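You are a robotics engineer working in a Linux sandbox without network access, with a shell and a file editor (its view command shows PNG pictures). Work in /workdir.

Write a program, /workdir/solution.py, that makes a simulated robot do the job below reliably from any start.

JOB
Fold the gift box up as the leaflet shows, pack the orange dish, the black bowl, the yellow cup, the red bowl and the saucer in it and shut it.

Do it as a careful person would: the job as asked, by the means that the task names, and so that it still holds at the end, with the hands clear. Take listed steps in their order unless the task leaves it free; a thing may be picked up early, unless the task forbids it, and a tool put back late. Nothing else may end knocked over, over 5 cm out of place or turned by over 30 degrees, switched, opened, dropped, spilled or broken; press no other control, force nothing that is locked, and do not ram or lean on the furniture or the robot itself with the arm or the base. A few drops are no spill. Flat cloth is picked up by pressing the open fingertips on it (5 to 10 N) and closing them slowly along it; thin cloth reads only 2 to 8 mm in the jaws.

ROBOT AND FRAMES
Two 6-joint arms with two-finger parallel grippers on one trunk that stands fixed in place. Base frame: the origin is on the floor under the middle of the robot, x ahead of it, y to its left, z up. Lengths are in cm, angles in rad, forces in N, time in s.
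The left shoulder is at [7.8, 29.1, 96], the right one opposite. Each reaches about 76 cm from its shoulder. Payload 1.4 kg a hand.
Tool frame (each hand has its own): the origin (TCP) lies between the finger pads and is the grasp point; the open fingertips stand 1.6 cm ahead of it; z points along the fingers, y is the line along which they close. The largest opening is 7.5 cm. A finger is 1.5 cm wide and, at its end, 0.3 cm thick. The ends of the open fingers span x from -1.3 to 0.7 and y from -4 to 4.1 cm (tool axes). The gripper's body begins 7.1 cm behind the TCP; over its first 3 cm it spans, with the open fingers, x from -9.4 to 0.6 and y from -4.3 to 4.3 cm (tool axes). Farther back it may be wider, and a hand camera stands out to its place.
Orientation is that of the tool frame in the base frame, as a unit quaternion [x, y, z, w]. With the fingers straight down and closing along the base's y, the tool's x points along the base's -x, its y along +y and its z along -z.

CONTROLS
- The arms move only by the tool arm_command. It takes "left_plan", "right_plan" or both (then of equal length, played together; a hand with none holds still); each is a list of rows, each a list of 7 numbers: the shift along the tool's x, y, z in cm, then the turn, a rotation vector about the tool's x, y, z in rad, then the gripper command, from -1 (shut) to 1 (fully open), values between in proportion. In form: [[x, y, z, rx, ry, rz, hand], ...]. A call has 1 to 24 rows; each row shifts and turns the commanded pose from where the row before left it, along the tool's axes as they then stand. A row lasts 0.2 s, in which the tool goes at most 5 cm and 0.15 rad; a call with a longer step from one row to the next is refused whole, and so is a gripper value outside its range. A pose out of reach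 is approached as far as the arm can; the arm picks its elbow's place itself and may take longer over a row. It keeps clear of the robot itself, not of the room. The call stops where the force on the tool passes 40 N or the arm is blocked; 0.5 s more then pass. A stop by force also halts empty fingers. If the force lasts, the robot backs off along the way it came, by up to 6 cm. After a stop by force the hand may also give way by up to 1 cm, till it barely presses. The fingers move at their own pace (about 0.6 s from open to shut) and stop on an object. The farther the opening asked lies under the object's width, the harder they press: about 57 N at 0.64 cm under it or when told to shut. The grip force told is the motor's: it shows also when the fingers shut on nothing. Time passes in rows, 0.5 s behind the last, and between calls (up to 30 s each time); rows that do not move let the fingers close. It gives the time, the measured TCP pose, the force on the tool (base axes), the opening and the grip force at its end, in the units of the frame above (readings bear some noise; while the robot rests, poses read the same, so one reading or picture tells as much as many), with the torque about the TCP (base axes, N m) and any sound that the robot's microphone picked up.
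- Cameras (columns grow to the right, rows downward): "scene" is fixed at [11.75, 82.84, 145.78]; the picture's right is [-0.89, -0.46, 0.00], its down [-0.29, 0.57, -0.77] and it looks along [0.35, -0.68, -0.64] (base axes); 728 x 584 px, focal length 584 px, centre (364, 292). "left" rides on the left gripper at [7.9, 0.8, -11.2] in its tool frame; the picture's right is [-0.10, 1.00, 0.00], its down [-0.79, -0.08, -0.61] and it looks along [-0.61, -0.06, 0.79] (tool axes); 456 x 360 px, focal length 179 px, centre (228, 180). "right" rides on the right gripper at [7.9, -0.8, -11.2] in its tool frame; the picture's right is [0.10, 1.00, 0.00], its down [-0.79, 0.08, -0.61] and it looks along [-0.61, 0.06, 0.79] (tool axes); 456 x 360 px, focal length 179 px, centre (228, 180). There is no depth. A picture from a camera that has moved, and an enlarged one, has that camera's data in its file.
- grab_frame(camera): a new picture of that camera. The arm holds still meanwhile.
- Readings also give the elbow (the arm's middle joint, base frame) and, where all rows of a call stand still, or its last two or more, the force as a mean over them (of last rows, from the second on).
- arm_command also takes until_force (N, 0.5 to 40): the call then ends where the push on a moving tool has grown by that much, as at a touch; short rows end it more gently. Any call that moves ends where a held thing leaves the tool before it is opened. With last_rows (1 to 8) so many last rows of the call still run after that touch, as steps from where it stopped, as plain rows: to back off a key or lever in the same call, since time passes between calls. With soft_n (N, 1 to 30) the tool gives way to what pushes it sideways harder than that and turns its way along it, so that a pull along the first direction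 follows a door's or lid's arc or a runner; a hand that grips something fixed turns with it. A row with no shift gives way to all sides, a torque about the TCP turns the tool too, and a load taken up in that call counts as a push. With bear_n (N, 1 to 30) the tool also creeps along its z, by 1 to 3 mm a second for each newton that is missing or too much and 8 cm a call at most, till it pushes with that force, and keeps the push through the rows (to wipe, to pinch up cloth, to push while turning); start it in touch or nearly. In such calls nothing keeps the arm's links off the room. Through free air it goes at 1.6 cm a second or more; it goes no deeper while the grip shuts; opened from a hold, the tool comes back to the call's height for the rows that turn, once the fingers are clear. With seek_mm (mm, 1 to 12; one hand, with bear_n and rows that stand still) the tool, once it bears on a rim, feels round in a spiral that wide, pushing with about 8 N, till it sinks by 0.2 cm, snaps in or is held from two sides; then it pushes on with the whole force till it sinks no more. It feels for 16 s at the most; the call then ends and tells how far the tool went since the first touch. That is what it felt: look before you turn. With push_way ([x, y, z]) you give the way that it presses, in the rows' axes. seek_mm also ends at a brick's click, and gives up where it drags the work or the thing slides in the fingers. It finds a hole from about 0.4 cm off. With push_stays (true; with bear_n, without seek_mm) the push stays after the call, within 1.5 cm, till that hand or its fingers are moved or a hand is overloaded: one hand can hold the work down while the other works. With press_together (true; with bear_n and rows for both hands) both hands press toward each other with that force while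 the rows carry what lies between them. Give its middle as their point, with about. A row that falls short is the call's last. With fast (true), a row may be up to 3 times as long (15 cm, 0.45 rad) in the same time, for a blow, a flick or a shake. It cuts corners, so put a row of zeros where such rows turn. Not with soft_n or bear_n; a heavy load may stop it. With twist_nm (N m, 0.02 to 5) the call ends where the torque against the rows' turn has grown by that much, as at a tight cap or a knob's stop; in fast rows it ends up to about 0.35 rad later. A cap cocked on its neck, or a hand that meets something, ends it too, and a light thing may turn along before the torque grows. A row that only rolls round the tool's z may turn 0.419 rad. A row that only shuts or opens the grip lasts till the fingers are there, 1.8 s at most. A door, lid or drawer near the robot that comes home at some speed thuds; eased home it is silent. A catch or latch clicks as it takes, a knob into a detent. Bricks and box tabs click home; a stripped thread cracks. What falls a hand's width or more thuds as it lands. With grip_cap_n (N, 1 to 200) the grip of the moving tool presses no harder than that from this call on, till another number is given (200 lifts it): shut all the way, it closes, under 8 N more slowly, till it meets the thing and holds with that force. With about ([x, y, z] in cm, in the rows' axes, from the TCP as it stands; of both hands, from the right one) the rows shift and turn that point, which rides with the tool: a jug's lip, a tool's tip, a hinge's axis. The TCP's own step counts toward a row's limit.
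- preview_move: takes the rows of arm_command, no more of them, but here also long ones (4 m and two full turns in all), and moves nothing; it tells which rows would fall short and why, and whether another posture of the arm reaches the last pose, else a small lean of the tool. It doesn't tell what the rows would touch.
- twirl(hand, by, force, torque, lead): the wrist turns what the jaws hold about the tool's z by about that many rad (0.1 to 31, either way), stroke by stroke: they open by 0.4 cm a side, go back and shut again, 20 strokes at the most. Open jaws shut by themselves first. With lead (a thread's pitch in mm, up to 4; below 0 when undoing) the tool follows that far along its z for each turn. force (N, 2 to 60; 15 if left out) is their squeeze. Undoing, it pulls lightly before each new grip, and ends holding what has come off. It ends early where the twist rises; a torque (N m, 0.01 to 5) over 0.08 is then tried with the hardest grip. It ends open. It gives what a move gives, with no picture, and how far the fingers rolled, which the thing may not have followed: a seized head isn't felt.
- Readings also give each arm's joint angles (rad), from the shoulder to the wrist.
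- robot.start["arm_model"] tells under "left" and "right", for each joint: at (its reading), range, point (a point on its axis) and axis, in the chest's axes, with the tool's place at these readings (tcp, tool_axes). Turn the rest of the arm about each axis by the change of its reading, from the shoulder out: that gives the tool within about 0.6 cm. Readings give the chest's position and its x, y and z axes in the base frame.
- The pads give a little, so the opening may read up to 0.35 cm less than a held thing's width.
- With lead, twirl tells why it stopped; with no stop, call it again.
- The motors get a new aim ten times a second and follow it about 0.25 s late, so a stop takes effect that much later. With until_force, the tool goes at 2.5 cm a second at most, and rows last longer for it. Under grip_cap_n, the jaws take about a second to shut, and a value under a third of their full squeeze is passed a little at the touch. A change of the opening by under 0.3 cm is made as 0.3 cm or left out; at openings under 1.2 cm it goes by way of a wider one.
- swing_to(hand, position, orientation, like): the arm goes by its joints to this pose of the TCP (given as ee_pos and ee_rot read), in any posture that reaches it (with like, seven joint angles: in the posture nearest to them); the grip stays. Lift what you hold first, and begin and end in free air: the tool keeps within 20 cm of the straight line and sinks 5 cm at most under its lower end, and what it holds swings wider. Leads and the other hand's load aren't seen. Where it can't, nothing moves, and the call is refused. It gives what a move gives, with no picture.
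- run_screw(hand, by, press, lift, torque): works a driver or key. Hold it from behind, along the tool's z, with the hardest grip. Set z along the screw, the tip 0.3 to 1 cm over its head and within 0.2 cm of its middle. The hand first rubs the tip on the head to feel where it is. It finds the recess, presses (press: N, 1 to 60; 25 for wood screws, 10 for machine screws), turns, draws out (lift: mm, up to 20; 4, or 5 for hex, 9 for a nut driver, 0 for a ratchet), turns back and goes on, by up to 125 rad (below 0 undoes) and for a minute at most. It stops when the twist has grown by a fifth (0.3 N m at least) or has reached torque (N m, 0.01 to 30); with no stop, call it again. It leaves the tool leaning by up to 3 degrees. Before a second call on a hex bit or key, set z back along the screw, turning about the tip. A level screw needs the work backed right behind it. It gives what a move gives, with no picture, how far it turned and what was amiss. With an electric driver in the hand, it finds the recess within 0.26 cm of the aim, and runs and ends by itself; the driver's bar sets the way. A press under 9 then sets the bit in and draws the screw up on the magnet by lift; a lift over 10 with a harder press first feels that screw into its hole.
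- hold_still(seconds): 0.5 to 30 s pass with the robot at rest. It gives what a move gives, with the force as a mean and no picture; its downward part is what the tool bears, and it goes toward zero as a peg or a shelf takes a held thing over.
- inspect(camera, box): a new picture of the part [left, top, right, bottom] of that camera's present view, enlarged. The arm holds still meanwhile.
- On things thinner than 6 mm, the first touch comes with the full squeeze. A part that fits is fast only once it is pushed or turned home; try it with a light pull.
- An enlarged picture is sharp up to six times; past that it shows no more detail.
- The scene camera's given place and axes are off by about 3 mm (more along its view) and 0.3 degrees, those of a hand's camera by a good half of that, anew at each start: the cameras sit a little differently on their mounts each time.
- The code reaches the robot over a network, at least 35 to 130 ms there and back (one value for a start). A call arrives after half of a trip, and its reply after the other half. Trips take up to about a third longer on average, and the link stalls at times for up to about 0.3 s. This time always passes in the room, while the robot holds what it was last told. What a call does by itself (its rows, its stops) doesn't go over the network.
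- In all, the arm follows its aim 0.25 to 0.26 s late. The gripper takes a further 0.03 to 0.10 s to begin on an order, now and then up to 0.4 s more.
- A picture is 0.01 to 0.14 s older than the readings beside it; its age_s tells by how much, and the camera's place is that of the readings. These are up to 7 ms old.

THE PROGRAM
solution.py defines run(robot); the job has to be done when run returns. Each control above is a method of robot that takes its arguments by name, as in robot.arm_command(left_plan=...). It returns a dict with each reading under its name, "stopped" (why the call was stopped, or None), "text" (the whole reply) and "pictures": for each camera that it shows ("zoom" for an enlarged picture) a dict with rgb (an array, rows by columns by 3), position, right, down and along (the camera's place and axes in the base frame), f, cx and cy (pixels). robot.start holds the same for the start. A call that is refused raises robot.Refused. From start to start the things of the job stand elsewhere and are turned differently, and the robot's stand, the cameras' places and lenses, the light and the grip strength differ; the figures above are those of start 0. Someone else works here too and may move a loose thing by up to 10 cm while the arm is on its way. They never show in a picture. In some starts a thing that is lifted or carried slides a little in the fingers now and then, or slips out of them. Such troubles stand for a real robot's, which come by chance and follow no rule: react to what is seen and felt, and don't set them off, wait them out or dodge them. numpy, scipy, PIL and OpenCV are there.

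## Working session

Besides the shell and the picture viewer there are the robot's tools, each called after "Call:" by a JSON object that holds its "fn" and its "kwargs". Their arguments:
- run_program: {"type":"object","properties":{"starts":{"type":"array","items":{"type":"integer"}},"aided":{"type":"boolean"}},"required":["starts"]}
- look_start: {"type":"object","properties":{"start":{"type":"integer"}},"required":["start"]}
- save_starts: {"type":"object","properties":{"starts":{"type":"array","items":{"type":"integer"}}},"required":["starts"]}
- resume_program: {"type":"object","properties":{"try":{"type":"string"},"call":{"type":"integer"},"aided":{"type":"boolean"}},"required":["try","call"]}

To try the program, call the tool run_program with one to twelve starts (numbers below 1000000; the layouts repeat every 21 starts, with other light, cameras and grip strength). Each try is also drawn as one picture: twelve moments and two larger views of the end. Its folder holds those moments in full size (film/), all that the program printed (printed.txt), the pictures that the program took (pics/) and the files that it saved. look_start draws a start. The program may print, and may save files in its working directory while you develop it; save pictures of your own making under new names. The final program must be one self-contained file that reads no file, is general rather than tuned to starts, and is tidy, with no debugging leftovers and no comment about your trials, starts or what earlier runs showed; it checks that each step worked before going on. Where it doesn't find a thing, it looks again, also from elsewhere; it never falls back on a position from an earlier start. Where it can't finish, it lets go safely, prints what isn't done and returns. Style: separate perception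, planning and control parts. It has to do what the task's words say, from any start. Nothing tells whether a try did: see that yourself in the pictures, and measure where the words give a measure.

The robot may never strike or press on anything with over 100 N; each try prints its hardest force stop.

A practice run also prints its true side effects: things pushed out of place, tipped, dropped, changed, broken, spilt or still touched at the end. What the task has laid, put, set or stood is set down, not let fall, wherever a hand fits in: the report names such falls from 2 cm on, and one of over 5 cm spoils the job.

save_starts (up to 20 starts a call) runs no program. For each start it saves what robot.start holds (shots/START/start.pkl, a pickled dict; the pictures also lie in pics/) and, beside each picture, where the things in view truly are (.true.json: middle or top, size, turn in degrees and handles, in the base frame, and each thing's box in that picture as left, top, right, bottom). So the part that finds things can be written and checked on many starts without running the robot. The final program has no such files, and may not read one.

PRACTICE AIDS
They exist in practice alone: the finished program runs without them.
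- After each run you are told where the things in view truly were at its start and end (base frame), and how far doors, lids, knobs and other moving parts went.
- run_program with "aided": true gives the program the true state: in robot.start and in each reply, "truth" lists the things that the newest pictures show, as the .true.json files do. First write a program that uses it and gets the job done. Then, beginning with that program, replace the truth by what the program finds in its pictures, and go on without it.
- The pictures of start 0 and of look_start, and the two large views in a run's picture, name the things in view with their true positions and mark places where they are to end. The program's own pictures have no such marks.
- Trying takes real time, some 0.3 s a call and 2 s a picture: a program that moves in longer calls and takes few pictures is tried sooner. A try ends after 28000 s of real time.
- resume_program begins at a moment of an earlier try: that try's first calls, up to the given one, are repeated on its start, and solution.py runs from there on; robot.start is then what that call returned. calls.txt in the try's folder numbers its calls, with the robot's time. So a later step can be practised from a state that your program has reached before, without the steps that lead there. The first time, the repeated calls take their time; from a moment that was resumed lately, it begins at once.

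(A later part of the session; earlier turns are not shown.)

```bash
cd /workdir && cat src/e_control.py && cat src/c_see2.py
```

```text
# ======================================================================================
# Control
# ======================================================================================

class Arm:
    """One arm: turns goals into rows, allowing for its calibration, friction and softness."""

    def __init__(self, hand, belief, reply):
        self.hand, self.belief = hand, belief
        self.q = None
        self.read(reply)
        self.aim = self.q.copy()            # joint angles last commanded
        self.aim_pose = self.read_pose
        self.heading = np.zeros(6)          # the way each joint last went
        self.grip = self.opening
        self.goal = Goal(self.point(), self.pose()[1])

    def read(self, reply):
        q = np.array(reply[self.hand + "_joint angles"])[[0, 1, 3, 4, 5, 6]]
        if self.q is not None:
            self.belief.arm_moved(self.hand, q - self.q)
        self.q = q
        self.read_pose = (np.array(reply[self.hand + "_ee_pos"]),
                          Rotation.from_quat(reply[self.hand + "_ee_rot"]).as_matrix())
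        self.opening = reply[self.hand + "_opening"]
        self.squeeze = reply[self.hand + "_grasp_force"]
        self.wrench = np.array([*reply[self.hand + "_wrist_force"], *reply[self.hand + "_moment"]])

    @property
    def strain(self):
        """Each joint's lag behind its command: its torque over its stiffness."""
        return self.aim - self.q

    def twist_per_state(self):
        return self.belief.arm_twist(self.hand, self.q, self.strain)

    def pose(self):
        """The true TCP and orientation, as far as they are known."""
        twist = self.twist_per_state() @ self.belief.mean
        return self.read_pose[0] + twist[:3], turn(twist[3:]) @ self.read_pose[1]

    def point(self, at=TIP):
        tcp, rot = self.pose()
        return tcp + rot @ at

    def load(self, at=TIP):
        """The force that the tool exerts at a point, from the joints' lag."""
        tcp, rot = self.read_pose
        per_newton = jacobian(self.hand, self.q, tcp + rot @ at)[:3].T / 100 / JOINT_STIFFNESS[:, None]
        lag = self.strain - JOINT_SLACK * self.heading
        return np.linalg.lstsq(per_newton / JOINT_SLACK[:, None], lag / JOINT_SLACK, rcond=None)[0]

    def lag_for(self, q, goal):
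        tcp, rot = forward(self.hand, q)
        lag = give(self.hand, q, tcp + rot @ goal.at, goal.force, goal.moment)
        return lag / max(1.0, overreach(self.hand, q, lag))

    def posture(self):
        """The joint angles of a faultless arm that had its tool where this one truly is."""
        q = inverse(self.hand, *self.pose())
        return q if joint_margin(q) > -0.2 else self.q

    def joints_for(self, goal, guess):
        """The readings at which the tool is truly at a goal, and the lag that exerts its load."""
        q = guess
        for _ in range(3):
            lag = self.lag_for(q, goal)
            twist = self.belief.arm_twist(self.hand, q, lag) @ self.belief.mean
            q = nearest_posture(self.hand, goal.tcp - twist[:3], turn(-twist[3:]) @ goal.rot)
            if joint_margin(q) < -0.1:
                raise Setback(f"the {self.hand} hand can't reach {np.round(goal.point)}")
        return q, self.lag_for(q, goal)

    def waypoints(self, goals, step, turn_step):
        """Goals a row apart, from where the tool is; a load sets in gently, as the tool may not be in touch yet."""
        last = self.goal.but(point=self.point(self.goal.at), rot=self.pose()[1])
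        for goal in goals:
            count = None
            while count != 1:
                distance = np.linalg.norm(goal.point - last.tcp - last.rot @ goal.at)
                force_step = min(6.0, 1.2 + 0.5 * np.linalg.norm(last.force))
                count = math.ceil(max(1, distance / step, np.linalg.norm(rotvec_of(last.rot.T @ goal.rot)) / turn_step,
                                      np.linalg.norm(goal.force - last.force) / force_step) - 1e-6)
                last = last.toward(goal, 1 / count)
                yield last

    def aims(self, goals, step, turn_step):
        """Joint commands with finger openings, one a row."""
        q, lag, aims = self.q, self.lag_for(self.q, self.goal), []
        for goal in self.waypoints(goals, step, turn_step):
            q_next, lag_next = self.joints_for(goal, q)
            self.heading = np.where(np.abs(q_next - q) > 0.0015, np.sign(q_next - q),
                                    np.where(np.abs(lag_next - lag) > 0.003, np.sign(lag_next - lag), self.heading))
            q, lag = q_next, lag_next
            if goal.opening is not None:
                self.grip = goal.opening
            aims.append((q + lag + JOINT_SLACK * self.heading, self.grip))
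        self.goal = goals[-1]
        return aims

    def rows(self, aims, limit=1):
        rows = []
        for aim, grip in aims:
            self.aim = np.clip(aim, JOINT_LOW, JOINT_HIGH)
            (tcp, rot), (tcp_next, rot_next) = self.aim_pose, forward(self.hand, self.aim)
            spin = rotvec_of(rot.T @ rot_next)
            count = math.ceil(max(1, np.linalg.norm(tcp_next - tcp) / 4.9 / limit, np.linalg.norm(spin) / 0.148 / limit))
            for i in range(count):
                shift = (rot @ turn(spin * i / count)).T @ (tcp_next - tcp) / count
                rows.append([*shift.tolist(), *(spin / count).tolist(),
                             float(np.clip(2 * grip / FULL_OPENING - 1, -1, 1))])
            self.aim_pose = tcp_next, rot_next
        return rows

    def note_free(self):
        """After a move through free air, only friction keeps the joints from their command."""
        self.aim = self.q + JOINT_SLACK * self.heading
        self.aim_pose = forward(self.hand, self.aim)

    def infer_command(self):
        """The robot has not taken the rows as given; the motors' torque tells where its command is."""
        self.aim = self.q - give(self.hand, self.q, self.read_pose[0], self.wrench[:3], 100 * self.wrench[3:])
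        self.aim_pose = forward(self.hand, self.aim)
        self.goal = Goal(self.point(), self.pose()[1], force=self.load())

    def forget_command(self):
        """At a stop of either arm, the robot sets its commanded poses to the measured ones."""
        self.aim, self.aim_pose = self.q.copy(), self.read_pose
        self.heading = np.zeros(6)
        self.goal = Goal(self.point(), self.pose()[1])


class Rig:
    """Both arms and the cameras."""

    def __init__(self, robot):
        self.robot = robot
        self.belief = Belief()
        self.arms = {hand: Arm(hand, self.belief, robot.start) for hand in HANDS}
        self.scene_picture = robot.start["pictures"]["scene"]
        self.clicks = 0

    @property
    def box(self):
        return self.belief.box

    def call(self, name, **arguments):
        try:
            reply = getattr(self.robot, name)(**arguments)
        except self.robot.Refused as refusal:
            for arm in self.arms.values():
                arm.infer_command()
            raise Setback(f"a call was refused: {refusal}") from refusal
        if "left_joint angles" in reply:
            for arm in self.arms.values():
                arm.read(reply)
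        self.clicks += reply["text"].partition("heard:")[2].partition("\n")[0].count("click")
        if self.clicks >= 2 and not self.belief.locked:
            self.belief.lock()
        return reply

    def play(self, plans, **options):
        """Sends rows, which have to be played to their end."""
        length = max(len(rows) for rows in plans.values())
        for rows in plans.values():
            rows += [[0.0] * 6 + rows[-1][6:]] * (length - len(rows))
        for first in range(0, length, 24):
            reply = self.call("arm_command", **options,
                              **{hand + "_plan": rows[first:first + 24] for hand, rows in plans.items()})
            if reply["stopped"]:
                for arm in self.arms.values():
                    arm.forget_command()
                raise Setback(reply["stopped"])
            if "out of reach" in reply["text"]:
                for hand in plans:
                    self.arms[hand].infer_command()
                raise Setback("a move fell short")

    def move(self, goals, speed=10.0, free=False, dwell=0, **options):
        """Takes hands through lists of goals at about that many cm a second."""
        plans = {}
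        for hand, path in goals.items():
            arm = self.arms[hand]
            aims = arm.aims(path, speed * 0.2, min(0.13, speed * 0.025))
            plans[hand] = arm.rows(aims + aims[-1:] * dwell)
        self.play(plans, **options)
        if free:
            for hand in goals:
                self.arms[hand].note_free()

    def settle(self, hand, goal, tolerance=0.25, speed=10.0):
        """Moves through free air and corrects until the tool is at the goal."""
        arm = self.arms[hand]
        for _ in range(3):
            self.move({hand: [goal]}, speed, free=True)
            if (np.linalg.norm(arm.point(goal.at) - goal.point) < tolerance
                    and np.linalg.norm(rotvec_of(arm.pose()[1].T @ goal.rot)) < tolerance / 10):
                break

    def view(self, camera, picture=None):
        """A picture with its camera corrected and the robot's own parts masked."""
        if picture is None:
            picture = self.call("grab_frame", camera=camera)["pictures"][camera]
        if camera == "scene":
            matrix = np.zeros((6, len(self.belief.mean)))
            matrix[:, Belief.SCENE] = np.eye(6)
            view = View(picture, np.array(picture["position"], float), matrix)
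        else:
            view = View(picture, self.arms[camera].read_pose[0], self.arms[camera].twist_per_state())
        view.correct(self.belief.mean)
        for hand, arm in self.arms.items():
            tcp, rot = arm.pose()
            hulls = [hull @ rot.T + tcp for hull in hand_hulls(arm.opening)]
            if hand == camera:
                hulls = hulls[:-2]
            else:
                hulls += link_hulls(hand, arm.q)
            for hull in hulls:
                view.hide(hull, 0.15 if hand == camera else 0.5)
        return view

    def scene_close_up(self, centre, radius):
        """An enlarged view from the scene camera."""
        whole = self.view("scene", self.scene_picture)
        pixel, depth = whole.project(centre)
        height, width = whole.hidden.shape
        half = min(radius * whole.f / depth / height * 2, 1.0) * vec(width, height) / 2
        pixel = np.clip(pixel, half, vec(width, height) - half)
        window = [int(v) for v in (*(pixel - half), *(pixel + half))]
        return self.view("scene", self.call("inspect", camera="scene", box=window)["pictures"]["zoom"])



# ======================================================================================
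# Perception: the table, the leaflet and the dishes
# ======================================================================================

COLOURS = {"table": ((-0.08, -0.22, 0), (0.045, 0.045, 0.4)), "card": ((0.22, -0.35, 0.07), (0.06, 0.06, 0.4)),
           "shaded card": ((0.32, -0.5, -0.6), (0.035, 0.05, 0.25)),
           **{name: (dish.colour, dish.spread) for name, dish in DISHES.items()}}
KINDS = list(COLOURS)
KIND_COLOUR, KIND_SPREAD = np.array(list(COLOURS.values()), np.float32).swapaxes(0, 1)


def colour_kinds(view):
    """What each pixel's colour is most like, once the cast and the light on table and card are taken out."""
    colour = np.dstack([chroma(view.log), view.log.mean(2)])
    spots = view.on_level(np.dstack(np.meshgrid(*map(np.arange, view.hidden.shape[::-1]))), TABLE)
    ground = (view.hidden == 0) & (np.abs(spots[..., 0] - 45) < 28) & (np.abs(spots[..., 1]) < 58)
    for tolerance in (0.16, 0.1, 0.08):
        off = colour[..., None, :2] - KIND_COLOUR[:2, :2]
        distance = np.linalg.norm(off, axis=-1)
        alike = ground[..., None] & (distance < tolerance)
        if alike.sum() > 500:
            colour[..., :2] -= np.median(off[alike], 0)
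    weight = alike.any(-1).astype(np.float32)
    overall = np.average(colour[..., 2], weights=weight + 1e-6)
    light, weight = (cv2.GaussianBlur(image, (0, 0), 14) for image in (weight * colour[..., 2], weight))
    colour[..., 2] -= (light + 0.02 * overall) / (weight + 0.02)
    misfit = (((colour[..., None, :] - KIND_COLOUR) / KIND_SPREAD) ** 2).sum(-1) + 2 * np.log(KIND_SPREAD).sum(1)
    return misfit.argmin(-1).astype(np.int16)


def level_grid(middle, half, step):
    xs, ys = (np.arange(middle[k] - half[k], middle[k] + half[k], step) for k in (0, 1))
    return np.dstack(np.broadcast_arrays(xs[:, None], ys, middle[2]))


def kinds_on_grid(view, kinds, grid):
    """The kind that the picture shows at each point of a grid; -1 where it shows none."""
    seen = view.shows(grid.reshape(-1, 3)).reshape(grid.shape[:2])
    return np.where(seen, cv2.remap(kinds, view.project(grid)[0].astype(np.float32), None, cv2.INTER_NEAREST), -1)


def centroid(pixels):
    moments = cv2.moments(cv2.convexHull(pixels.astype(np.float32)))
    return vec(moments["m10"], moments["m01"]) / max(moments["m00"], 1e-6)


def centred(view, pixels, dish, centre):
    """Moves a dish's foot on its level till the dish covers the pixels of its colour."""
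    for _ in range(3):
        halo = cv2.convexHull(view.project(centre + dish.points * vec(1.25, 1.25, 1))[0].astype(np.float32))
        blob = pixels[inside(halo[:, 0], pixels)]
        if len(blob) > 20 and view.shows(centre + dish.points).all():
            found, modelled = view.on_level([centroid(blob), centroid(view.project(centre + dish.points)[0])],
                                            centre[2] + dish.height)
            centre = centre + found - modelled
    return centre


def outlined(view, dish, centre):
    """The part of a dish's outline along which the picture has an edge."""
    pixels, depth = view.project(centre + dish.points)
    normals = arm_plane(np.arange(32) * math.pi / 16)[0][:, :2]
    reach = int(np.clip(round(0.3 * view.f / depth.mean()), 1, 6)) + 1
    outline = pixels[(pixels @ normals.T).argmax(0)]
    log = view.sample(view.log, outline[:, None] + np.arange(-reach, reach + 1)[:, None] * normals[:, None])
    step = log[:, 2:] - log[:, :-2]
    return float(((np.abs(step.mean(2)) + np.linalg.norm(chroma(step), axis=2)).max(1) > 0.22).mean())


class Room:
    """The table's outline, the leaflet that stands on it and the dishes that lie about."""

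    STEP = 0.5
    GRID = level_grid(vec(55, 0, TABLE), (50, 85), STEP)

    def __init__(self):
        self.bare, self.seen = np.zeros((2, *self.GRID.shape[:2]))      # counts of pictures
        self.outline = self.leaflet = None
        self.dishes = {}

    def survey(self, views, box):
        """Maps the table and the leaflet."""
        for view in views:
            shown = kinds_on_grid(view, colour_kinds(view), self.GRID)
            self.seen += shown >= 0
            self.bare += shown == KINDS.index("table")
        to_card = cKDTree(card_points(box)[:, :2]).query(self.GRID[..., :2], distance_upper_bound=5)[0]
        table = cv2.morphologyEx(np.uint8(self.bare > 0.3 * self.seen), cv2.MORPH_OPEN, np.ones((5, 5))) > 0
        labels = cv2.connectedComponents(np.uint8(table | (to_card < 4)))[1]
        table &= labels == labels.flat[to_card.argmin()]
        if table.sum() > 1000:
            self.outline = ConvexHull(self.GRID[table][:, :2]).equations
            self.leaflet = self.find_leaflet(to_card < 1.2)

    def find_leaflet(self, under_card):
        """The leaflet's foot is a line with open table before and beside it, and none to be seen behind it."""
        evidence = np.where(under_card | (self.bare > 0), 1, np.where(self.seen > 0, -1, 0)).astype(np.float32)
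        evidence *= self.table_margin(self.GRID) > 0
        offsets = level_grid(vec(0, 0, 0), (26.01, 26.01), self.STEP)
        found = []
        for yaw in np.arange(-40, 41, 2) * DEG:
            behind, beside = np.moveaxis(offsets @ rz(yaw), -1, 0)[:2]
            beside = np.abs(beside) - Leaflet.WIDTH / 2
            template = np.where((behind > 0) & (beside < 0), -1.0, 1.0) * (np.abs(behind) < 4) * (beside < 4)
            scores = cv2.filter2D(evidence, -1, template.astype(np.float32))
            found.append((scores.max(), *self.GRID.reshape(-1, 3)[scores.argmax(), :2], yaw))
        return Leaflet(*max(found)[1:])

    def sighting(self, view, kinds, dish, around, half):
        """How well (0 to 1) a dish is seen on the level of a point and near it, and the middle of its foot."""
        step, rim = 0.3, 16
        grid = level_grid(around + 0.85 * dish.height * UP, np.add(half, rim * step), step)
        own, margin = kinds_on_grid(view, kinds, grid) == KINDS.index(dish.name), self.table_margin(grid)
        offsets = np.arange(-rim, rim + 1) * step
        beyond = np.hypot(offsets[:, None], offsets) - dish.radius
        disc, ring = (mask / mask.sum() for mask in (beyond < -0.15, np.abs(beyond - 1.3) < 0.5))
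        scores = cv2.filter2D(1.0 * own, -1, disc) - 1.3 * cv2.filter2D(1.0 * (own & (margin > 0)), -1, ring) - (margin < 0.5)
        scores, feet = scores[rim:-rim, rim:-rim].ravel(), grid[rim:-rim, rim:-rim].reshape(-1, 3) - 0.85 * dish.height * UP
        pixels = np.argwhere(cv2.medianBlur(np.uint8((kinds == KINDS.index(dish.name)) & (view.hidden == 0)), 3))[:, ::-1]
        pixels = pixels[self.table_margin(view.on_level(pixels, grid[0, 0, 2])) > -0.5]
        sightings = []
        for _ in range(4):
            foot = feet[scores.argmax()]
            centre = centred(view, pixels, dish, foot)
            sightings.append((scores.max() * outlined(view, dish, centre) ** 2, tuple(centre)))
            scores = np.where(np.linalg.norm(feet - foot, axis=1) < 4, -1, scores)
        return max(sightings)

    def sightings(self, views, names):
        """The best sighting of each of some dishes: near its place if that is known, and else all over the table."""
        for view in views:
            view.hide(self.leaflet.hull, 0.3)
        kinds, best = [colour_kinds(view) for view in views], {}
        for name in names:
            area = (self.dishes[name], (13, 13)) if name in self.dishes else (vec(48, 0, TABLE), (36, 68))
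            best[name] = max(self.sighting(view, kind, DISHES[name], *area) for view, kind in zip(views, kinds))
        return best

    def note(self, sightings, least):
        self.dishes.update({name: vec(*centre) for name, (score, centre) in sightings.items() if score > least})

    def table_margin(self, points):
        return -(points[..., :2] @ self.outline[:, :2].T + self.outline[:, 2]).max(-1)

    def leaflet_distance(self, points):
        return self.leaflet.distance(points) if self.leaflet else np.full(points.shape[:-1], math.inf)

    def dish_distance(self, name, points):
        dish, local = DISHES[name], points - self.dishes[name]
        return np.hypot(np.maximum(np.linalg.norm(local[..., :2], axis=-1) - dish.radius, 0),
                        np.maximum(local[..., 2] - dish.height, 0))
```

```bash
cd /workdir && sed -n 296,432p src/f_job.py
```

```text
    def bend(self, task):
        hand, style = self.get_ready(task, 4.5)
        crease = task.section(self.box, style)
        bite = task.bite(crease)
        self.rig.settle(hand, crease.fork(crease.rest, bite, 0, 0.7, 0.7), speed=8)
        self.insist(hand, [crease.fork(crease.rest, bite, task.PRESS)], 4, dwell=2, grip_cap_n=200)
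        self.insist(hand, [crease.fork(angle, bite, task.PRESS) for angle in steps(crease.rest, task.peak, 5 * DEG)], 5)
        self.wait(5)
        crease.rest = rest = max(crease.rest, kept_angle(task.peak))
        path = [crease.fork(angle, bite, 4) for angle in steps(task.peak, rest, 6 * DEG)]
        path += [crease.fork(rest, bite, 0, gap / 2, gap) for gap in steps(0, 1.6, 0.25)]
        self.insist(hand, path + [path[-1].but((bite + 3) * UP)], 7)
        self.expect(task.name, rest, 10 * DEG, 1.0)
        self.review(hand, [task.name])

    def flatten(self, task):
        hand, style = self.get_ready(task, 5)
        crease = task.section(self.box, style)
        foot = task.foot(crease)
        landing = task.goal(crease, foot, crease.rest, 0.6)
        self.rig.settle(hand, unloaded(landing).but(UP), 0.2, 8)
        self.insist(hand, [unloaded(landing), landing], 4, dwell=1)
        self.insist(hand, task.stroke(crease, foot), 1.5, grip_cap_n=200, dwell=1)
        self.wait(6)
        crease.rest = max(crease.rest, task.kept)
        path = task.stroke(crease, foot)[::-1] + [task.goal(crease, foot, crease.rest, 1.0)]
        self.insist(hand, path + [unloaded(path[-1]), unloaded(path[-1]).backed(5).but(UP)], 6)
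        self.expect(task.name, crease.rest, 8 * DEG, 1.2)
        for child in NAMES:
            if PANELS[child].parent == task.name:
                self.belief.loosen(child, 3 * DEG)
        self.review(hand, [task.name])

    def swing(self, task):
        hand, style = self.get_ready(task, 5)
        box, crease = self.box, task.section(self.box, style)
        self.rig.settle(hand, task.astride(crease, 3.2), 0.3, 8)
        taken, rest = crease.rest + task.AHEAD, max(crease.rest, task.kept)
        path = [task.astride(crease, 1.4), task.turning(box, style, taken).but(opening=0.6)]
        path += [task.turning(box, style, angle) for angle in (taken, *steps(taken, task.peak, 7 * DEG))]
        self.pursue(hand, path, vec(1, 1, 0))
        self.wait(4)
        box = box.folded(task.name, rest)
        path = [task.turning(box, style, angle) for angle in steps(task.peak, rest, 7 * DEG)]
        path += [unloaded(path[-1]).but(opening=opening) for opening in steps(0.3, 2.7, 0.6)]
        self.insist(hand, path + [path[-1].but(6 * UP)], 8)
        self.lift(OTHER[hand], 6)
        self.expect(task.name, rest, 10 * DEG, 0.3)
        self.belief.loosen(PANELS[task.name].parent, 2 * DEG)
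        self.review(hand, [task.name])

    def review_front(self, hand, *guesses):
        """Tells which of some shapes, each three angles and their spread in degrees, the front wall has taken."""
        self.belief.loosen_place(0.4)
        guesses = [(with_front(self.box, *guess[:3]), dict.fromkeys(FRONT, guess[3] * DEG)) for guess in guesses]
        self.review(hand, FRONT[:1], () if self.belief.locked else guesses)

    def raise_front(self, task):
        hand, style = self.get_ready(task, 4)
        holder, box = self.arms[OTHER[hand]].goal, self.box
        self.rig.settle(hand, unloaded(task.goals(box, style)[0]), 0.4, 8)
        first, *_, last = task.angles(box)
        path = [task.goal(box, style, angle) for angle in (first, *steps(first, last, 4 * DEG))]
        self.insist(hand, path, 6, holder, grip_cap_n=200)
        self.wait(4)
        path = [unloaded(task.goal(box, style, angle)) for angle in steps(last, 70 * DEG, 6 * DEG)]
        self.insist(hand, path + [path[-1].backed(6)], 8, holder)
        self.lift(OTHER[hand], 8)
        self.review_front(hand, (50, 5, 22, 6), (*task.rest(box), 6))

    def break_top(self, task):
        hand, style = self.get_ready(task, 9)
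        arm, holder, box = self.arms[hand], self.arms[OTHER[hand]].goal, self.box
        astride, (tilt, front), moment = task.astride(box, style, 2.4), task.stages(box)[0], task.MOMENT
        self.rig.move({hand: [task.ready(astride, 8), task.ready(astride, 4)]}, 8, free=True)
        self.rig.settle(hand, astride.backed(1.5), 0.15, 8)
        self.insist(hand, [astride], 4, dwell=1)
        self.clench(hand, task.goal(box, style, tilt, front, 0.0))
        if arm.opening < 0.1:
            raise Setback("the jaws have missed the inner wall")
        front, at_peak = task.front_at(box, arm.point(arm.goal.at)), 0
        for _ in range(12):
            tilt = min(tilt + 15 * DEG * (front < 45 * DEG), task.TILT)
            aim = max(task.FRONT, front - 15 * DEG)
            self.insist(hand, [task.goal(box, style, tilt, aim, moment)], 5, holder, dwell=1)
            front = task.front_at(box, arm.point(arm.goal.at))
            moment = float(np.clip(moment + 0.8 * (front - aim) / DEG, 15, 90))
            at_peak += tilt == task.TILT
            if at_peak == 3 or front > SQUARE:
                break
        self.wait(5)
        path = [task.astride(task.outcome(box), style, opening) for opening in steps(-0.5, 2.6, 0.5).clip(0)]
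        self.insist(hand, path + [path[-1].backed(7)], 7, holder)
        self.lift(OTHER[hand], 8)
        self.review_front(hand, (32, 54, 12, 6), (45, 4, 22, 6))

    def tuck(self, task):
        hand, style = self.get_ready(task, 5)
        arm, holder, box = self.arms[hand], self.arms[OTHER[hand]].goal, self.box

        def stroke(begin, end):
            return [task.goal(box, style, stage) for stage in (begin, *steps(begin, end, 0.15))]

        def height_over(stage):
            goal = task.goal(box, style, stage)
            return (arm.point(goal.at) - goal.point)[2]

        self.rig.settle(hand, unloaded(task.goals(box, style)[0]), 0.4, 8)
        self.pursue(hand, stroke(0, task.MARKS[0]), vec(1, 1, 0), against=holder)
        offset, wary = NO_FORCE, self.planner.attempts[str(task)] < 3
        for begin, end in itertools.pairwise(task.MARKS):
            if wary and begin == task.PAST_EARS and height_over(begin) > 1:
                print(f"{task}: it has landed on an ear")
                self.lift(hand, 8, FULL_OPENING)
                break
            offset = self.pursue(hand, stroke(begin, end), UP, offset, holder)
        else:
            self.insist(hand, [task.goal(box, style, end).but(offset, opening=0.0)], 5, holder, dwell=4)
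            self.pinch_walls(task, box, holder)
        self.lift(OTHER[hand], 8)
        self.review_front(hand, *task.RESULTS)

    def pinch_again(self, task):
        hand, style = self.get_ready(task, 6)
        self.rig.settle(hand, task.goals(self.box, style)[0], 0.3, 8)
        self.pinch_walls(task, self.box)
        self.review_front(hand, *task.RESULTS)

    def pinch_walls(self, task, box, holder=None):
        """Pinches both walls hard at the floor, then lightly higher up, where the jaws draw the tabs down into their slots."""
        hand, style = task.way.hand, task.way.style
        path = [task.pinch(box, style, *stage) for stage in ((3.0, 1.9, 3), (2.0, 2.15, 4), (1.0, 2.4, 4))]
        self.insist(hand, path, 4, holder, dwell=2, grip_cap_n=200)
        short = np.clip((self.arms[hand].point(path[-1].at) - path[-1].point)[2], 0.0, 1.0)
        self.insist(hand, [path[-1].but(-1.5 * short * UP)], 4, holder, dwell=2)
        path = [task.pinch(box, style, 1.0 - short, width, 0) for width in (2.0, 1.5, 1.0) for _ in range(3)]
        self.insist(hand, path, 4, holder)
```

```bash
cd /workdir && cat src/d_plan2.py
```

```text
# ======================================================================================
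# Planning: reach, clearance, routes and the place of the box
# ======================================================================================
# A margin is positive when all is well; one unit is about a centimetre or a tenth of a radian.

HAND_PLANES = [np.unique(ConvexHull(part).equations.round(5), axis=0) for part in hand_hulls(0.0)[4:]]
PLATFORM_FRONT, PLATFORM_TOP = 16.3, 89.0
BENT_ELBOW = 0.68
AMPLE = 1.5


def strain(margin):
    """What a short margin costs."""
    return np.where(margin > 0, np.maximum(0, AMPLE - margin) ** 2 / AMPLE, math.inf)


def raised_points(box, touched=()):
    """Points of the card and the contents that stand above the table, and which of them lie on certain panels."""
    points = np.vstack([card_points(box)] + [box.point(spot) + DISHES[name].points for name, spot in box.contents.items()])
    gripped = np.zeros(len(points), bool)
    gripped[:len(CARD_PANEL)] = np.isin(CARD_PANEL, [NAMES.index(name) for name in touched])
    raised = points[:, 2] > TABLE + 0.6
    return points[raised], gripped[raised]


def hand_margin(goal, points, gripped):
    """Clearance of the hand from the table and from points, of which some may be between the jaws."""
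    local = (points - goal.tcp) @ goal.rot
    from_finger = np.column_stack([local[:, 0], np.abs(local[:, 1]) - goal.opening / 2, local[:, 2]])[~gripped]
    margin = AMPLE
    for k, planes in enumerate(HAND_PLANES):
        near = from_finger if k < 4 else local
        if len(near):
            margin = min(margin, (near @ planes[:, :3].T + planes[:, 3]).max(1).min() - (0.1 if k < 3 else 0.5))
    for k, hull in enumerate(hand_hulls(goal.opening)):
        if k not in (0, 4):
            margin = min(margin, (hull @ goal.rot[2]).min() + goal.tcp[2] - TABLE - (0.4 if k in (1, 5) else 1.0))
    return margin


def posture_margin(q):
    return np.minimum(10 * joint_margin(q) - 1, np.nan_to_num(10 * (q[..., 2] - BENT_ELBOW), nan=-9))


def balls_gap(first, second):
    """The least gap between two sets of balls, for any leading axes."""
    (a, radii), (b, other_radii) = first, second
    squares = dot(a, a)[..., None] + dot(b, b)[..., None, :] - 2 * a @ b.swapaxes(-1, -2)
    return (np.sqrt(np.maximum(squares, 0)) - radii[:, None] - other_radii).min((-1, -2))


def platform_margin(balls):
    centres, radii = balls
    beyond = np.maximum(centres[..., [0, 2]] - vec(PLATFORM_FRONT, PLATFORM_TOP), 0)
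    return (np.linalg.norm(beyond, axis=-1) - radii)[..., :-4].min(-1) - 1.5


def place_rotations(places):
    out, side = arm_plane(places[:, 2])
    return np.stack([out, side, 0 * out + UP], -1)


def at_places(points, places):
    """Points of a box that stands at the origin, for each of many places (rows of x, y and yaw)."""
    return points @ place_rotations(places).swapaxes(1, 2) + (places * vec(1, 1, 0))[:, None]


def path_between(start, end):
    count = np.linalg.norm((end - start) * vec(1, 1, 20)) + 1
    return start + steps(0, 1, 1 / count)[:, None] * (end - start)


class Way:
    """One hand and one style for a task, with the goals for a box that stands at the origin."""

    def __init__(self, hand, style, goals, support, cost, tall):
        self.hand, self.style, self.support, self.cost, self.tall = hand, style, np.array(support), cost, tall
        self.opening = max(goal.opening for goal in goals)
        self.tcps, self.rots, self.points, self.forces, self.moments = (
            np.array([getattr(goal, key) for goal in goals]) for key in ("tcp", "rot", "point", "force", "moment"))


class Planner:
    DRAG_COST, PARK_COST, RETRY_COST, CLOSED = 1.5, 1.5, 0.6, 30.0
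    GRID = np.stack(np.meshgrid(np.arange(26, 57, 3), np.arange(-24, 13, 4), np.arange(-40, 41, 10) * DEG,
                                indexing="ij"), -1)

    def __init__(self, room):
        self.room = room
        self.maps = {}
        self.attempts, self.tried = Counter(), Counter()    # of tasks, and of their ways
        self.here = Counter()                               # of tasks since the box was last moved

    # ---- One task ----

    def room_margin(self, balls):
        centres, radii = balls
        return np.minimum(platform_margin(balls), (self.room.leaflet_distance(centres) - radii).min(-1) - 0.5)

    def in_the_way(self, balls, names):
        """For each dish, whether an arm comes too near it; the last axes of the balls are goal, ball and place."""
        centres, radii = balls
        return [(self.room.dish_distance(name, centres) - radii).min((-1, -2)) < 0.8 for name in names]

    def ways(self, task, box, shapes, shifts=()):
        """The ways in which a hand keeps clear of the box itself, the least awkward first."""
        box = box.placed(0, 0, 0)
        clouds = [raised_points(shape.placed(0, 0, 0), task.touched) for shape in shapes]
        points = clouds[0][0]
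        tall = cKDTree(points) if len(clouds) == 1 and (points[:, 2] > TABLE + 10).any() else None
        ways = []
        for style in task.styles(box):
            goals = task.goals(box, style)
            margin = task.brush + min(hand_margin(goal, *cloud) for goal, cloud in zip(itertools.cycle(goals), clouds))
            cost = task.awkwardness(style) + strain(margin)
            if margin > 0:
                support = task.support(box, style)
                for shifted in (box.placed(*shift) for shift in shifts):
                    goals, support = goals + task.goals(shifted, style), support + task.support(shifted, style)
                ways += [Way(hand, style, goals, support, cost + self.RETRY_COST * self.tried[str(task), hand, str(style)], tall)
                         for hand in task.hands]
        return sorted(ways, key=lambda way: way.cost)

    def note(self, task):
        """Should a task be needed again, other ways and places than those it has had are the better."""
        self.attempts[str(task)] += 1
        if isinstance(task, (Drag, Slide)):
            self.here.clear()
        else:
            self.here[str(task)] += 1
            self.tried[str(task), task.way.hand, str(task.way.style)] += 1

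    def rate(self, way, places, index, dishes=()):
        """Of the places with some indices, those where a way is open; its cost and the arm's balls there.

        The balls are those of the arm as it lies and as it is commanded.
        """
        rots = place_rotations(places[index])
        q = inverse(way.hand, at_places(way.tcps, places[index]), rots[:, None] @ way.rots)
        margin = np.minimum(posture_margin(q).min(1),
                            self.room.table_margin(at_places(way.support, places[index])).min(1) * 2 - 2)
        index, rots, q, margin = (array[margin > 0] for array in (index, rots, q, margin))
        if len(index) == 0:
            return index, margin, None
        lag = give(way.hand, q, at_places(way.points, places[index]), way.forces @ rots.swapaxes(1, 2),
                   way.moments @ rots.swapaxes(1, 2))
        lying, commanded = (arm_balls(way.hand, posture, way.opening) for posture in (q, q + lag))
        margins = [10 * joint_margin(q + lag), 20 * (0.28 - np.linalg.norm(lag[..., 3:], axis=-1)),
                   5 * (1.25 - overreach(way.hand, q, lag)), self.room_margin(lying), platform_margin(commanded)]
        if way.tall:
            local = (lying[0][..., -10:, :] - (places[index] * vec(1, 1, 0))[:, None, None]) @ rots[:, None]
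            margins.append((way.tall.query(local, distance_upper_bound=10)[0] - lying[1][-10:]).min(-1))
        cost = way.cost + strain(np.minimum(margin, np.min(margins, (0, 2))))
        cost = cost + self.PARK_COST * 2 * sum(self.in_the_way(lying, dishes))
        return index, cost, (np.concatenate([lying[0], commanded[0]], 2), np.tile(lying[1], 2))

    def best(self, task, box, places, depth, dishes=()):
        """For each place the least cost of a task, with the worker's and the holder's way.

        Holders are sought for that many of each hand's best ways.
        """
        shapes, everywhere = task.shapes(box), np.arange(len(places))
        costs = {hand: np.full((len(places), depth), math.inf) for hand in HANDS}
        workers = {hand: np.full((len(places), depth), None) for hand in HANDS}
        centres = {}
        for way in self.ways(task, box, shapes, task.shifts):
            known = costs[way.hand]
            index, cost, balls = self.rate(way, places, everywhere[known.max(1) > way.cost], dishes)
            better = cost < known[index].max(1)
            if better.any():
                slots = index[better], known[index[better]].argmax(1)
                centres.setdefault(way.hand, np.zeros((*known.shape, *balls[0].shape[1:])))[slots] = balls[0][better]
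                known[slots], workers[way.hand][slots] = cost[better], way
        total, chosen = np.full(len(places), math.inf), np.full((len(places), 2), None)

        def offer(index, cost, hand, holder):
            better = cost.min(1) < total[index]
            index, slots = index[better], cost[better].argmin(1)
            total[index], chosen[index, 0], chosen[index, 1] = cost[better].min(1), workers[hand][index, slots], holder

        if not task.holding:
            for hand in HANDS:
                offer(everywhere, costs[hand], hand, None)
        for holder in self.ways(task.holding, box, shapes, task.shifts) if task.holding else ():
            hand = OTHER[holder.hand]
            index, cost, balls = self.rate(holder, places, everywhere[costs[hand].min(1) + holder.cost < total], dishes)
            if len(index):
                gaps = balls_gap((centres[hand][index], balls[1]), (balls[0][:, None], balls[1])).min(-1)
                offer(index, costs[hand][index] + cost[:, None] + strain(gaps / 2 - 1.2), hand, holder)
        return total, chosen

    def choose(self, task, box):
        """Gives a task its best way where the box stands; returns the cost."""
        cost, chosen = self.best(task, box, box.place[None], 12 if task.holding else 1, list(self.room.dishes))
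        task.way, task.holder = chosen[0]
        return cost[0]

    def by_grip(self, task, box):
        """The best cost and way of grasping a dish, for each hand and grip."""
        others, found = [name for name in self.room.dishes if name != task.name], {}
        for way in self.ways(task, box, task.shapes(box)):
            key = way.hand, task.grip(way.style)
            if way.cost < found.get(key, [math.inf])[0]:
                cost = self.rate(way, box.place[None], np.arange(1), others)[1].min(initial=math.inf)
                if cost < found.get(key, [math.inf])[0]:
                    found[key] = cost, way
        return found

    def choose_transfer(self, task, box):
        """Gives a task that moves a dish its best ways of taking it and of putting it down; returns the cost."""
        takes = self.by_grip(task.taking(box, self.room.dishes[task.name]), box)
        puts = self.by_grip(task, box)
        options = [(takes[key][0] + puts[key][0], takes[key][1], puts[key][1]) for key in takes if key in puts]
        cost, task.taken, task.way = min(options, key=lambda row: row[0], default=(math.inf, None, None))
        return cost

    def parking(self, name, box, path=()):
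        """The task of putting a dish within easy reach, clear of the box where it is and where it will go."""
        card = at_places(card_points(box.placed(0, 0, 0))[::3], np.array([box.place, *path]))
        spots = level_grid(vec(45, 0, TABLE), (24, 66), 2.0).reshape(-1, 3)
        clearance = cKDTree(card.reshape(-1, 3)[:, :2]).query(spots[:, :2])[0] - DISHES[name].radius
        margins = [clearance - 3, self.room.table_margin(spots) - 4.5, self.room.leaflet_distance(spots) - 9,
                   np.linalg.norm(spots - self.room.dishes[name], axis=1) - 5]
        margins += [self.room.dish_distance(other, spots) - 6.5 for other in self.room.dishes if other != name]
        chosen = []
        for hand in HANDS:
            merit = (np.minimum(clearance, 14) - 0.3 * np.abs(np.linalg.norm((spots - arm_base(hand))[:, :2], axis=1) - 42)
                     - 0.06 * np.linalg.norm(spots - self.room.dishes[name], axis=1))
            merit[np.min(margins, 0) < 0] = -math.inf
            for _ in range(2):
                if merit.max() > -math.inf:
                    chosen.append(spots[merit.argmax()])
                    merit[np.linalg.norm(spots - chosen[-1], axis=1) < 8] = -math.inf
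        for kind in (Park, Draw):
            task = kind(name, [box.local(spot) for spot in chosen])
            if self.choose_transfer(task, box) < math.inf:
                return task
        raise Failed(f"the {name} can't be moved")

    # ---- The whole job ----

    def remaining(self, box):
        """The tasks that are left, each with the box as it should be by then."""
        tasks = []
        while task := next_task(box, self.attempts):
            if isinstance(task, Pack) and task.name in self.room.dishes:
                task.hands = [min(HANDS, key=lambda hand: np.linalg.norm(self.room.dishes[task.name] - arm_base(hand)))]
            tasks.append((task, box))
            box = task.outcome(box)
        return tasks

    def standing_room(self, box, places):
        """Where the box has its floor on the table and is clear of the leaflet and the robot."""
        floor = np.column_stack([PANELS["floor"].outline, [TABLE] * 4])
        card = at_places(card_points(box.placed(0, 0, 0))[::5], places)
        return ((self.room.table_margin(at_places(floor, places)).min(1) > 0.8)
                & (self.room.leaflet_distance(card).min(1) > 1.5) & (card[..., 0].min(1) > PLATFORM_FRONT + 1))

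    def cost_map(self, task, box, anew=False):
        """A task's cost at each place of the grid, with a share of the cost round it, as the box may slide."""
        key = str(task), tuple(task.hands)
        if anew or key not in self.maps:
            places = self.GRID.reshape(-1, 3)
            cost, free = np.full(len(places), self.CLOSED), self.standing_room(box, places)
            cost[free] = np.minimum(self.best(task, box, places[free], 2 if task.holding else 1)[0], self.CLOSED)
            around = uniform_filter(np.minimum(cost, cost.min() + 5).reshape(self.GRID.shape[:3]), 3, mode="nearest")
            self.maps[key] = cost + 0.3 * np.maximum(0, around.ravel() - cost)
        return self.maps[key]

    def swept_dishes(self, box, path):
        """The dishes that the box would meet on a path, or that its raised lid would keep the hands from."""
        card = at_places(card_points(box.placed(0, 0, 0))[::2], path[::-2])
        berth = np.full(card.shape[:2], 2.5)
        berth[0, card[0, :, 2] > TABLE + 8] = 9.0
        return [name for name in self.room.dishes if (self.room.dish_distance(name, card * vec(1, 1, 0)) < berth).any()]

    def dragging(self, box, path):
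        """The cost and the task of taking the box along a path of places."""
        task = Slide() if box.locked else Drag()
        task.path = path
        task.shifts = (path[[len(path) // 2, -1]] - box.place) @ box.rot
        return self.choose(task, box), task

    def relocation(self, box, tasks, cost_here):
        """The task of moving the box, if the rest of the job is the easier for it."""
        places, later = self.GRID.reshape(-1, 3), 0.0
        for task, shape in tasks[:0:-1]:
            later = later + self.cost_map(task, shape)
            later = np.minimum(later, later.min() + self.DRAG_COST + 1)
        apart = np.linalg.norm((places - box.place) * vec(1, 1, 20), axis=1)
        now = self.cost_map(*tasks[0], anew=cost_here > 2.5)
        failures = self.here[str(tasks[0][0])]
        best_total, best = min(cost_here + failures, self.CLOSED + 5) + (later + 0 * apart)[apart.argmin()], None
        totals = np.where((apart > 2 + failures) & (now < self.CLOSED), now + later + self.DRAG_COST + 0.04 * apart, math.inf)
        options = []
        for k in np.argsort(totals)[:120]:
            path = path_between(box.place, places[k])
            if totals[k] < best_total and self.standing_room(box, path[len(path) // 2:]).all():
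                options.append((totals[k] + self.PARK_COST * len(self.swept_dishes(box, path)), path))
        for total, path in sorted(options, key=lambda row: row[0])[:20]:
            if total + 0.5 < best_total:
                cost, task = self.dragging(box, path)
                if total + cost / 2 < best_total:
                    best_total, best = total + cost / 2, task
        return best

    def plan(self, box):
        """The next task with its ways: one of the job's, or moving the box or a dish to make room for it."""
        tasks = self.remaining(box)
        if not tasks:
            return None
        task = tasks[0][0]
        cost = self.choose(task, box)
        drag = self.relocation(box, tasks, cost)
        if drag:
            for name in self.swept_dishes(box, drag.path):
                return self.parking(name, box, drag.path)
            task = drag
        elif cost == math.inf:
            raise Failed(f"no hand can {task}")
        elif isinstance(task, Pack):
            return task if self.choose_transfer(task, box) < cost + 4 else self.parking(task.name, box)
        elif isinstance(task, Lift):
            for name in self.swept_dishes(Push().outcome(box), box.place[None]):
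                return self.parking(name, box)
        for way in filter(None, (task.way, task.holder)):
            balls = self.rate(way, box.place[None], np.arange(1))[2]
            lying = balls[0][:, :, :len(balls[1]) // 2], balls[1][:len(balls[1]) // 2]
            for name, near in zip(self.room.dishes, self.in_the_way(lying, self.room.dishes)):
                if near[0]:
                    return self.parking(name, box, drag.path if drag else ())
        return task

    # ---- Routes and lookouts ----

    def clearance(self, hand, opening, box, other_balls, held=None):
        """A function that tells how clear of everything an arm is in its postures."""
        tree = cKDTree(np.vstack([raised_points(box)[0], box.point((0, 0, 0))]))

        def margins(q):
            centres, radii = balls = arm_balls(hand, q, opening)
            distances = [centres[..., 2] - TABLE, tree.query(centres, distance_upper_bound=15)[0]]
            distances += [self.room.dish_distance(name, centres) for name in self.room.dishes if name != held]
            return np.min([self.room_margin(balls), (np.min(distances, 0) - radii).min(-1),
                           balls_gap(balls, other_balls) - 2], 0)

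        return margins

    def route(self, hand, start, end, margins):
        """Goals that take a hand from one posture to another, clear of everything."""
        def lifted(q, height):
            tcp, rot = forward(hand, q)
            raised = inverse(hand, tcp + height * UP, rot)
            return raised if posture_margin(raised) > -0.5 else q - vec(0, height / 50, 0, 0, 0, 0)

        if joint_margin(end) < -0.05:
            raise Setback(f"the {hand} hand's goal is out of reach")
        generator = np.random.default_rng(0)
        ends = np.minimum(margins(np.array([start, end])), 2.5) - 0.3
        for attempt in range(600):
            height = (0, 4, 8, 14, 20)[attempt % 5]
            vias = [start, lifted(start, height), lifted(end, height), end]
            if attempt >= 5:
                via = (vias[1] + vias[2]) / 2 + generator.normal(size=6) * min(0.6, 0.1 + attempt / 300)
                if posture_margin(via) < 0:
                    continue
                vias.insert(2, via)
            path = np.array([a + part * (b - a) for a, b in zip(vias, vias[1:])
                             for part in steps(0, 1, 0.07 / (np.abs((b - a) * vec(1, 1, 1, 0.6, 0.6, 0.6)).max() + 1e-6))])
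            tcps, rots = forward(hand, path)
            wanted = np.min([ends[k] + 0.3 * np.linalg.norm(tcps - forward(hand, q)[0], axis=1)
                             for k, q in enumerate((start, end))], 0)
            if (margins(path) >= np.minimum(wanted, 2.5)).all():
                return [Goal(tcp + rot @ TIP, rot) for tcp, rot in zip(tcps, rots)]
        raise Setback(f"no clear route for the {hand} hand")

    def lookout(self, hand, target, bearing, margins):
        """A goal from which the hand's camera sees a point, if it can from a bearing off the arm's own."""
        own = math.atan2(*(target - arm_base(hand))[1::-1])
        for distance, part, lean in itertools.product((33, 40, 48), (1, 0.5, 0), vec(0, 15, -15, 30, 45) * DEG):
            rot = rz(own + part * bearing) @ ry(-lean) @ DOWN
            goal = Goal(target, rot, CAMERA_PLACE + distance * CLEAR_SIGHT, FULL_OPENING)
            q = inverse(hand, goal.tcp, rot)
            if posture_margin(q) > 0.5 and margins(q) > 3:
                return goal.but(point=goal.tcp + rot @ TIP, at=TIP)
        return None
```

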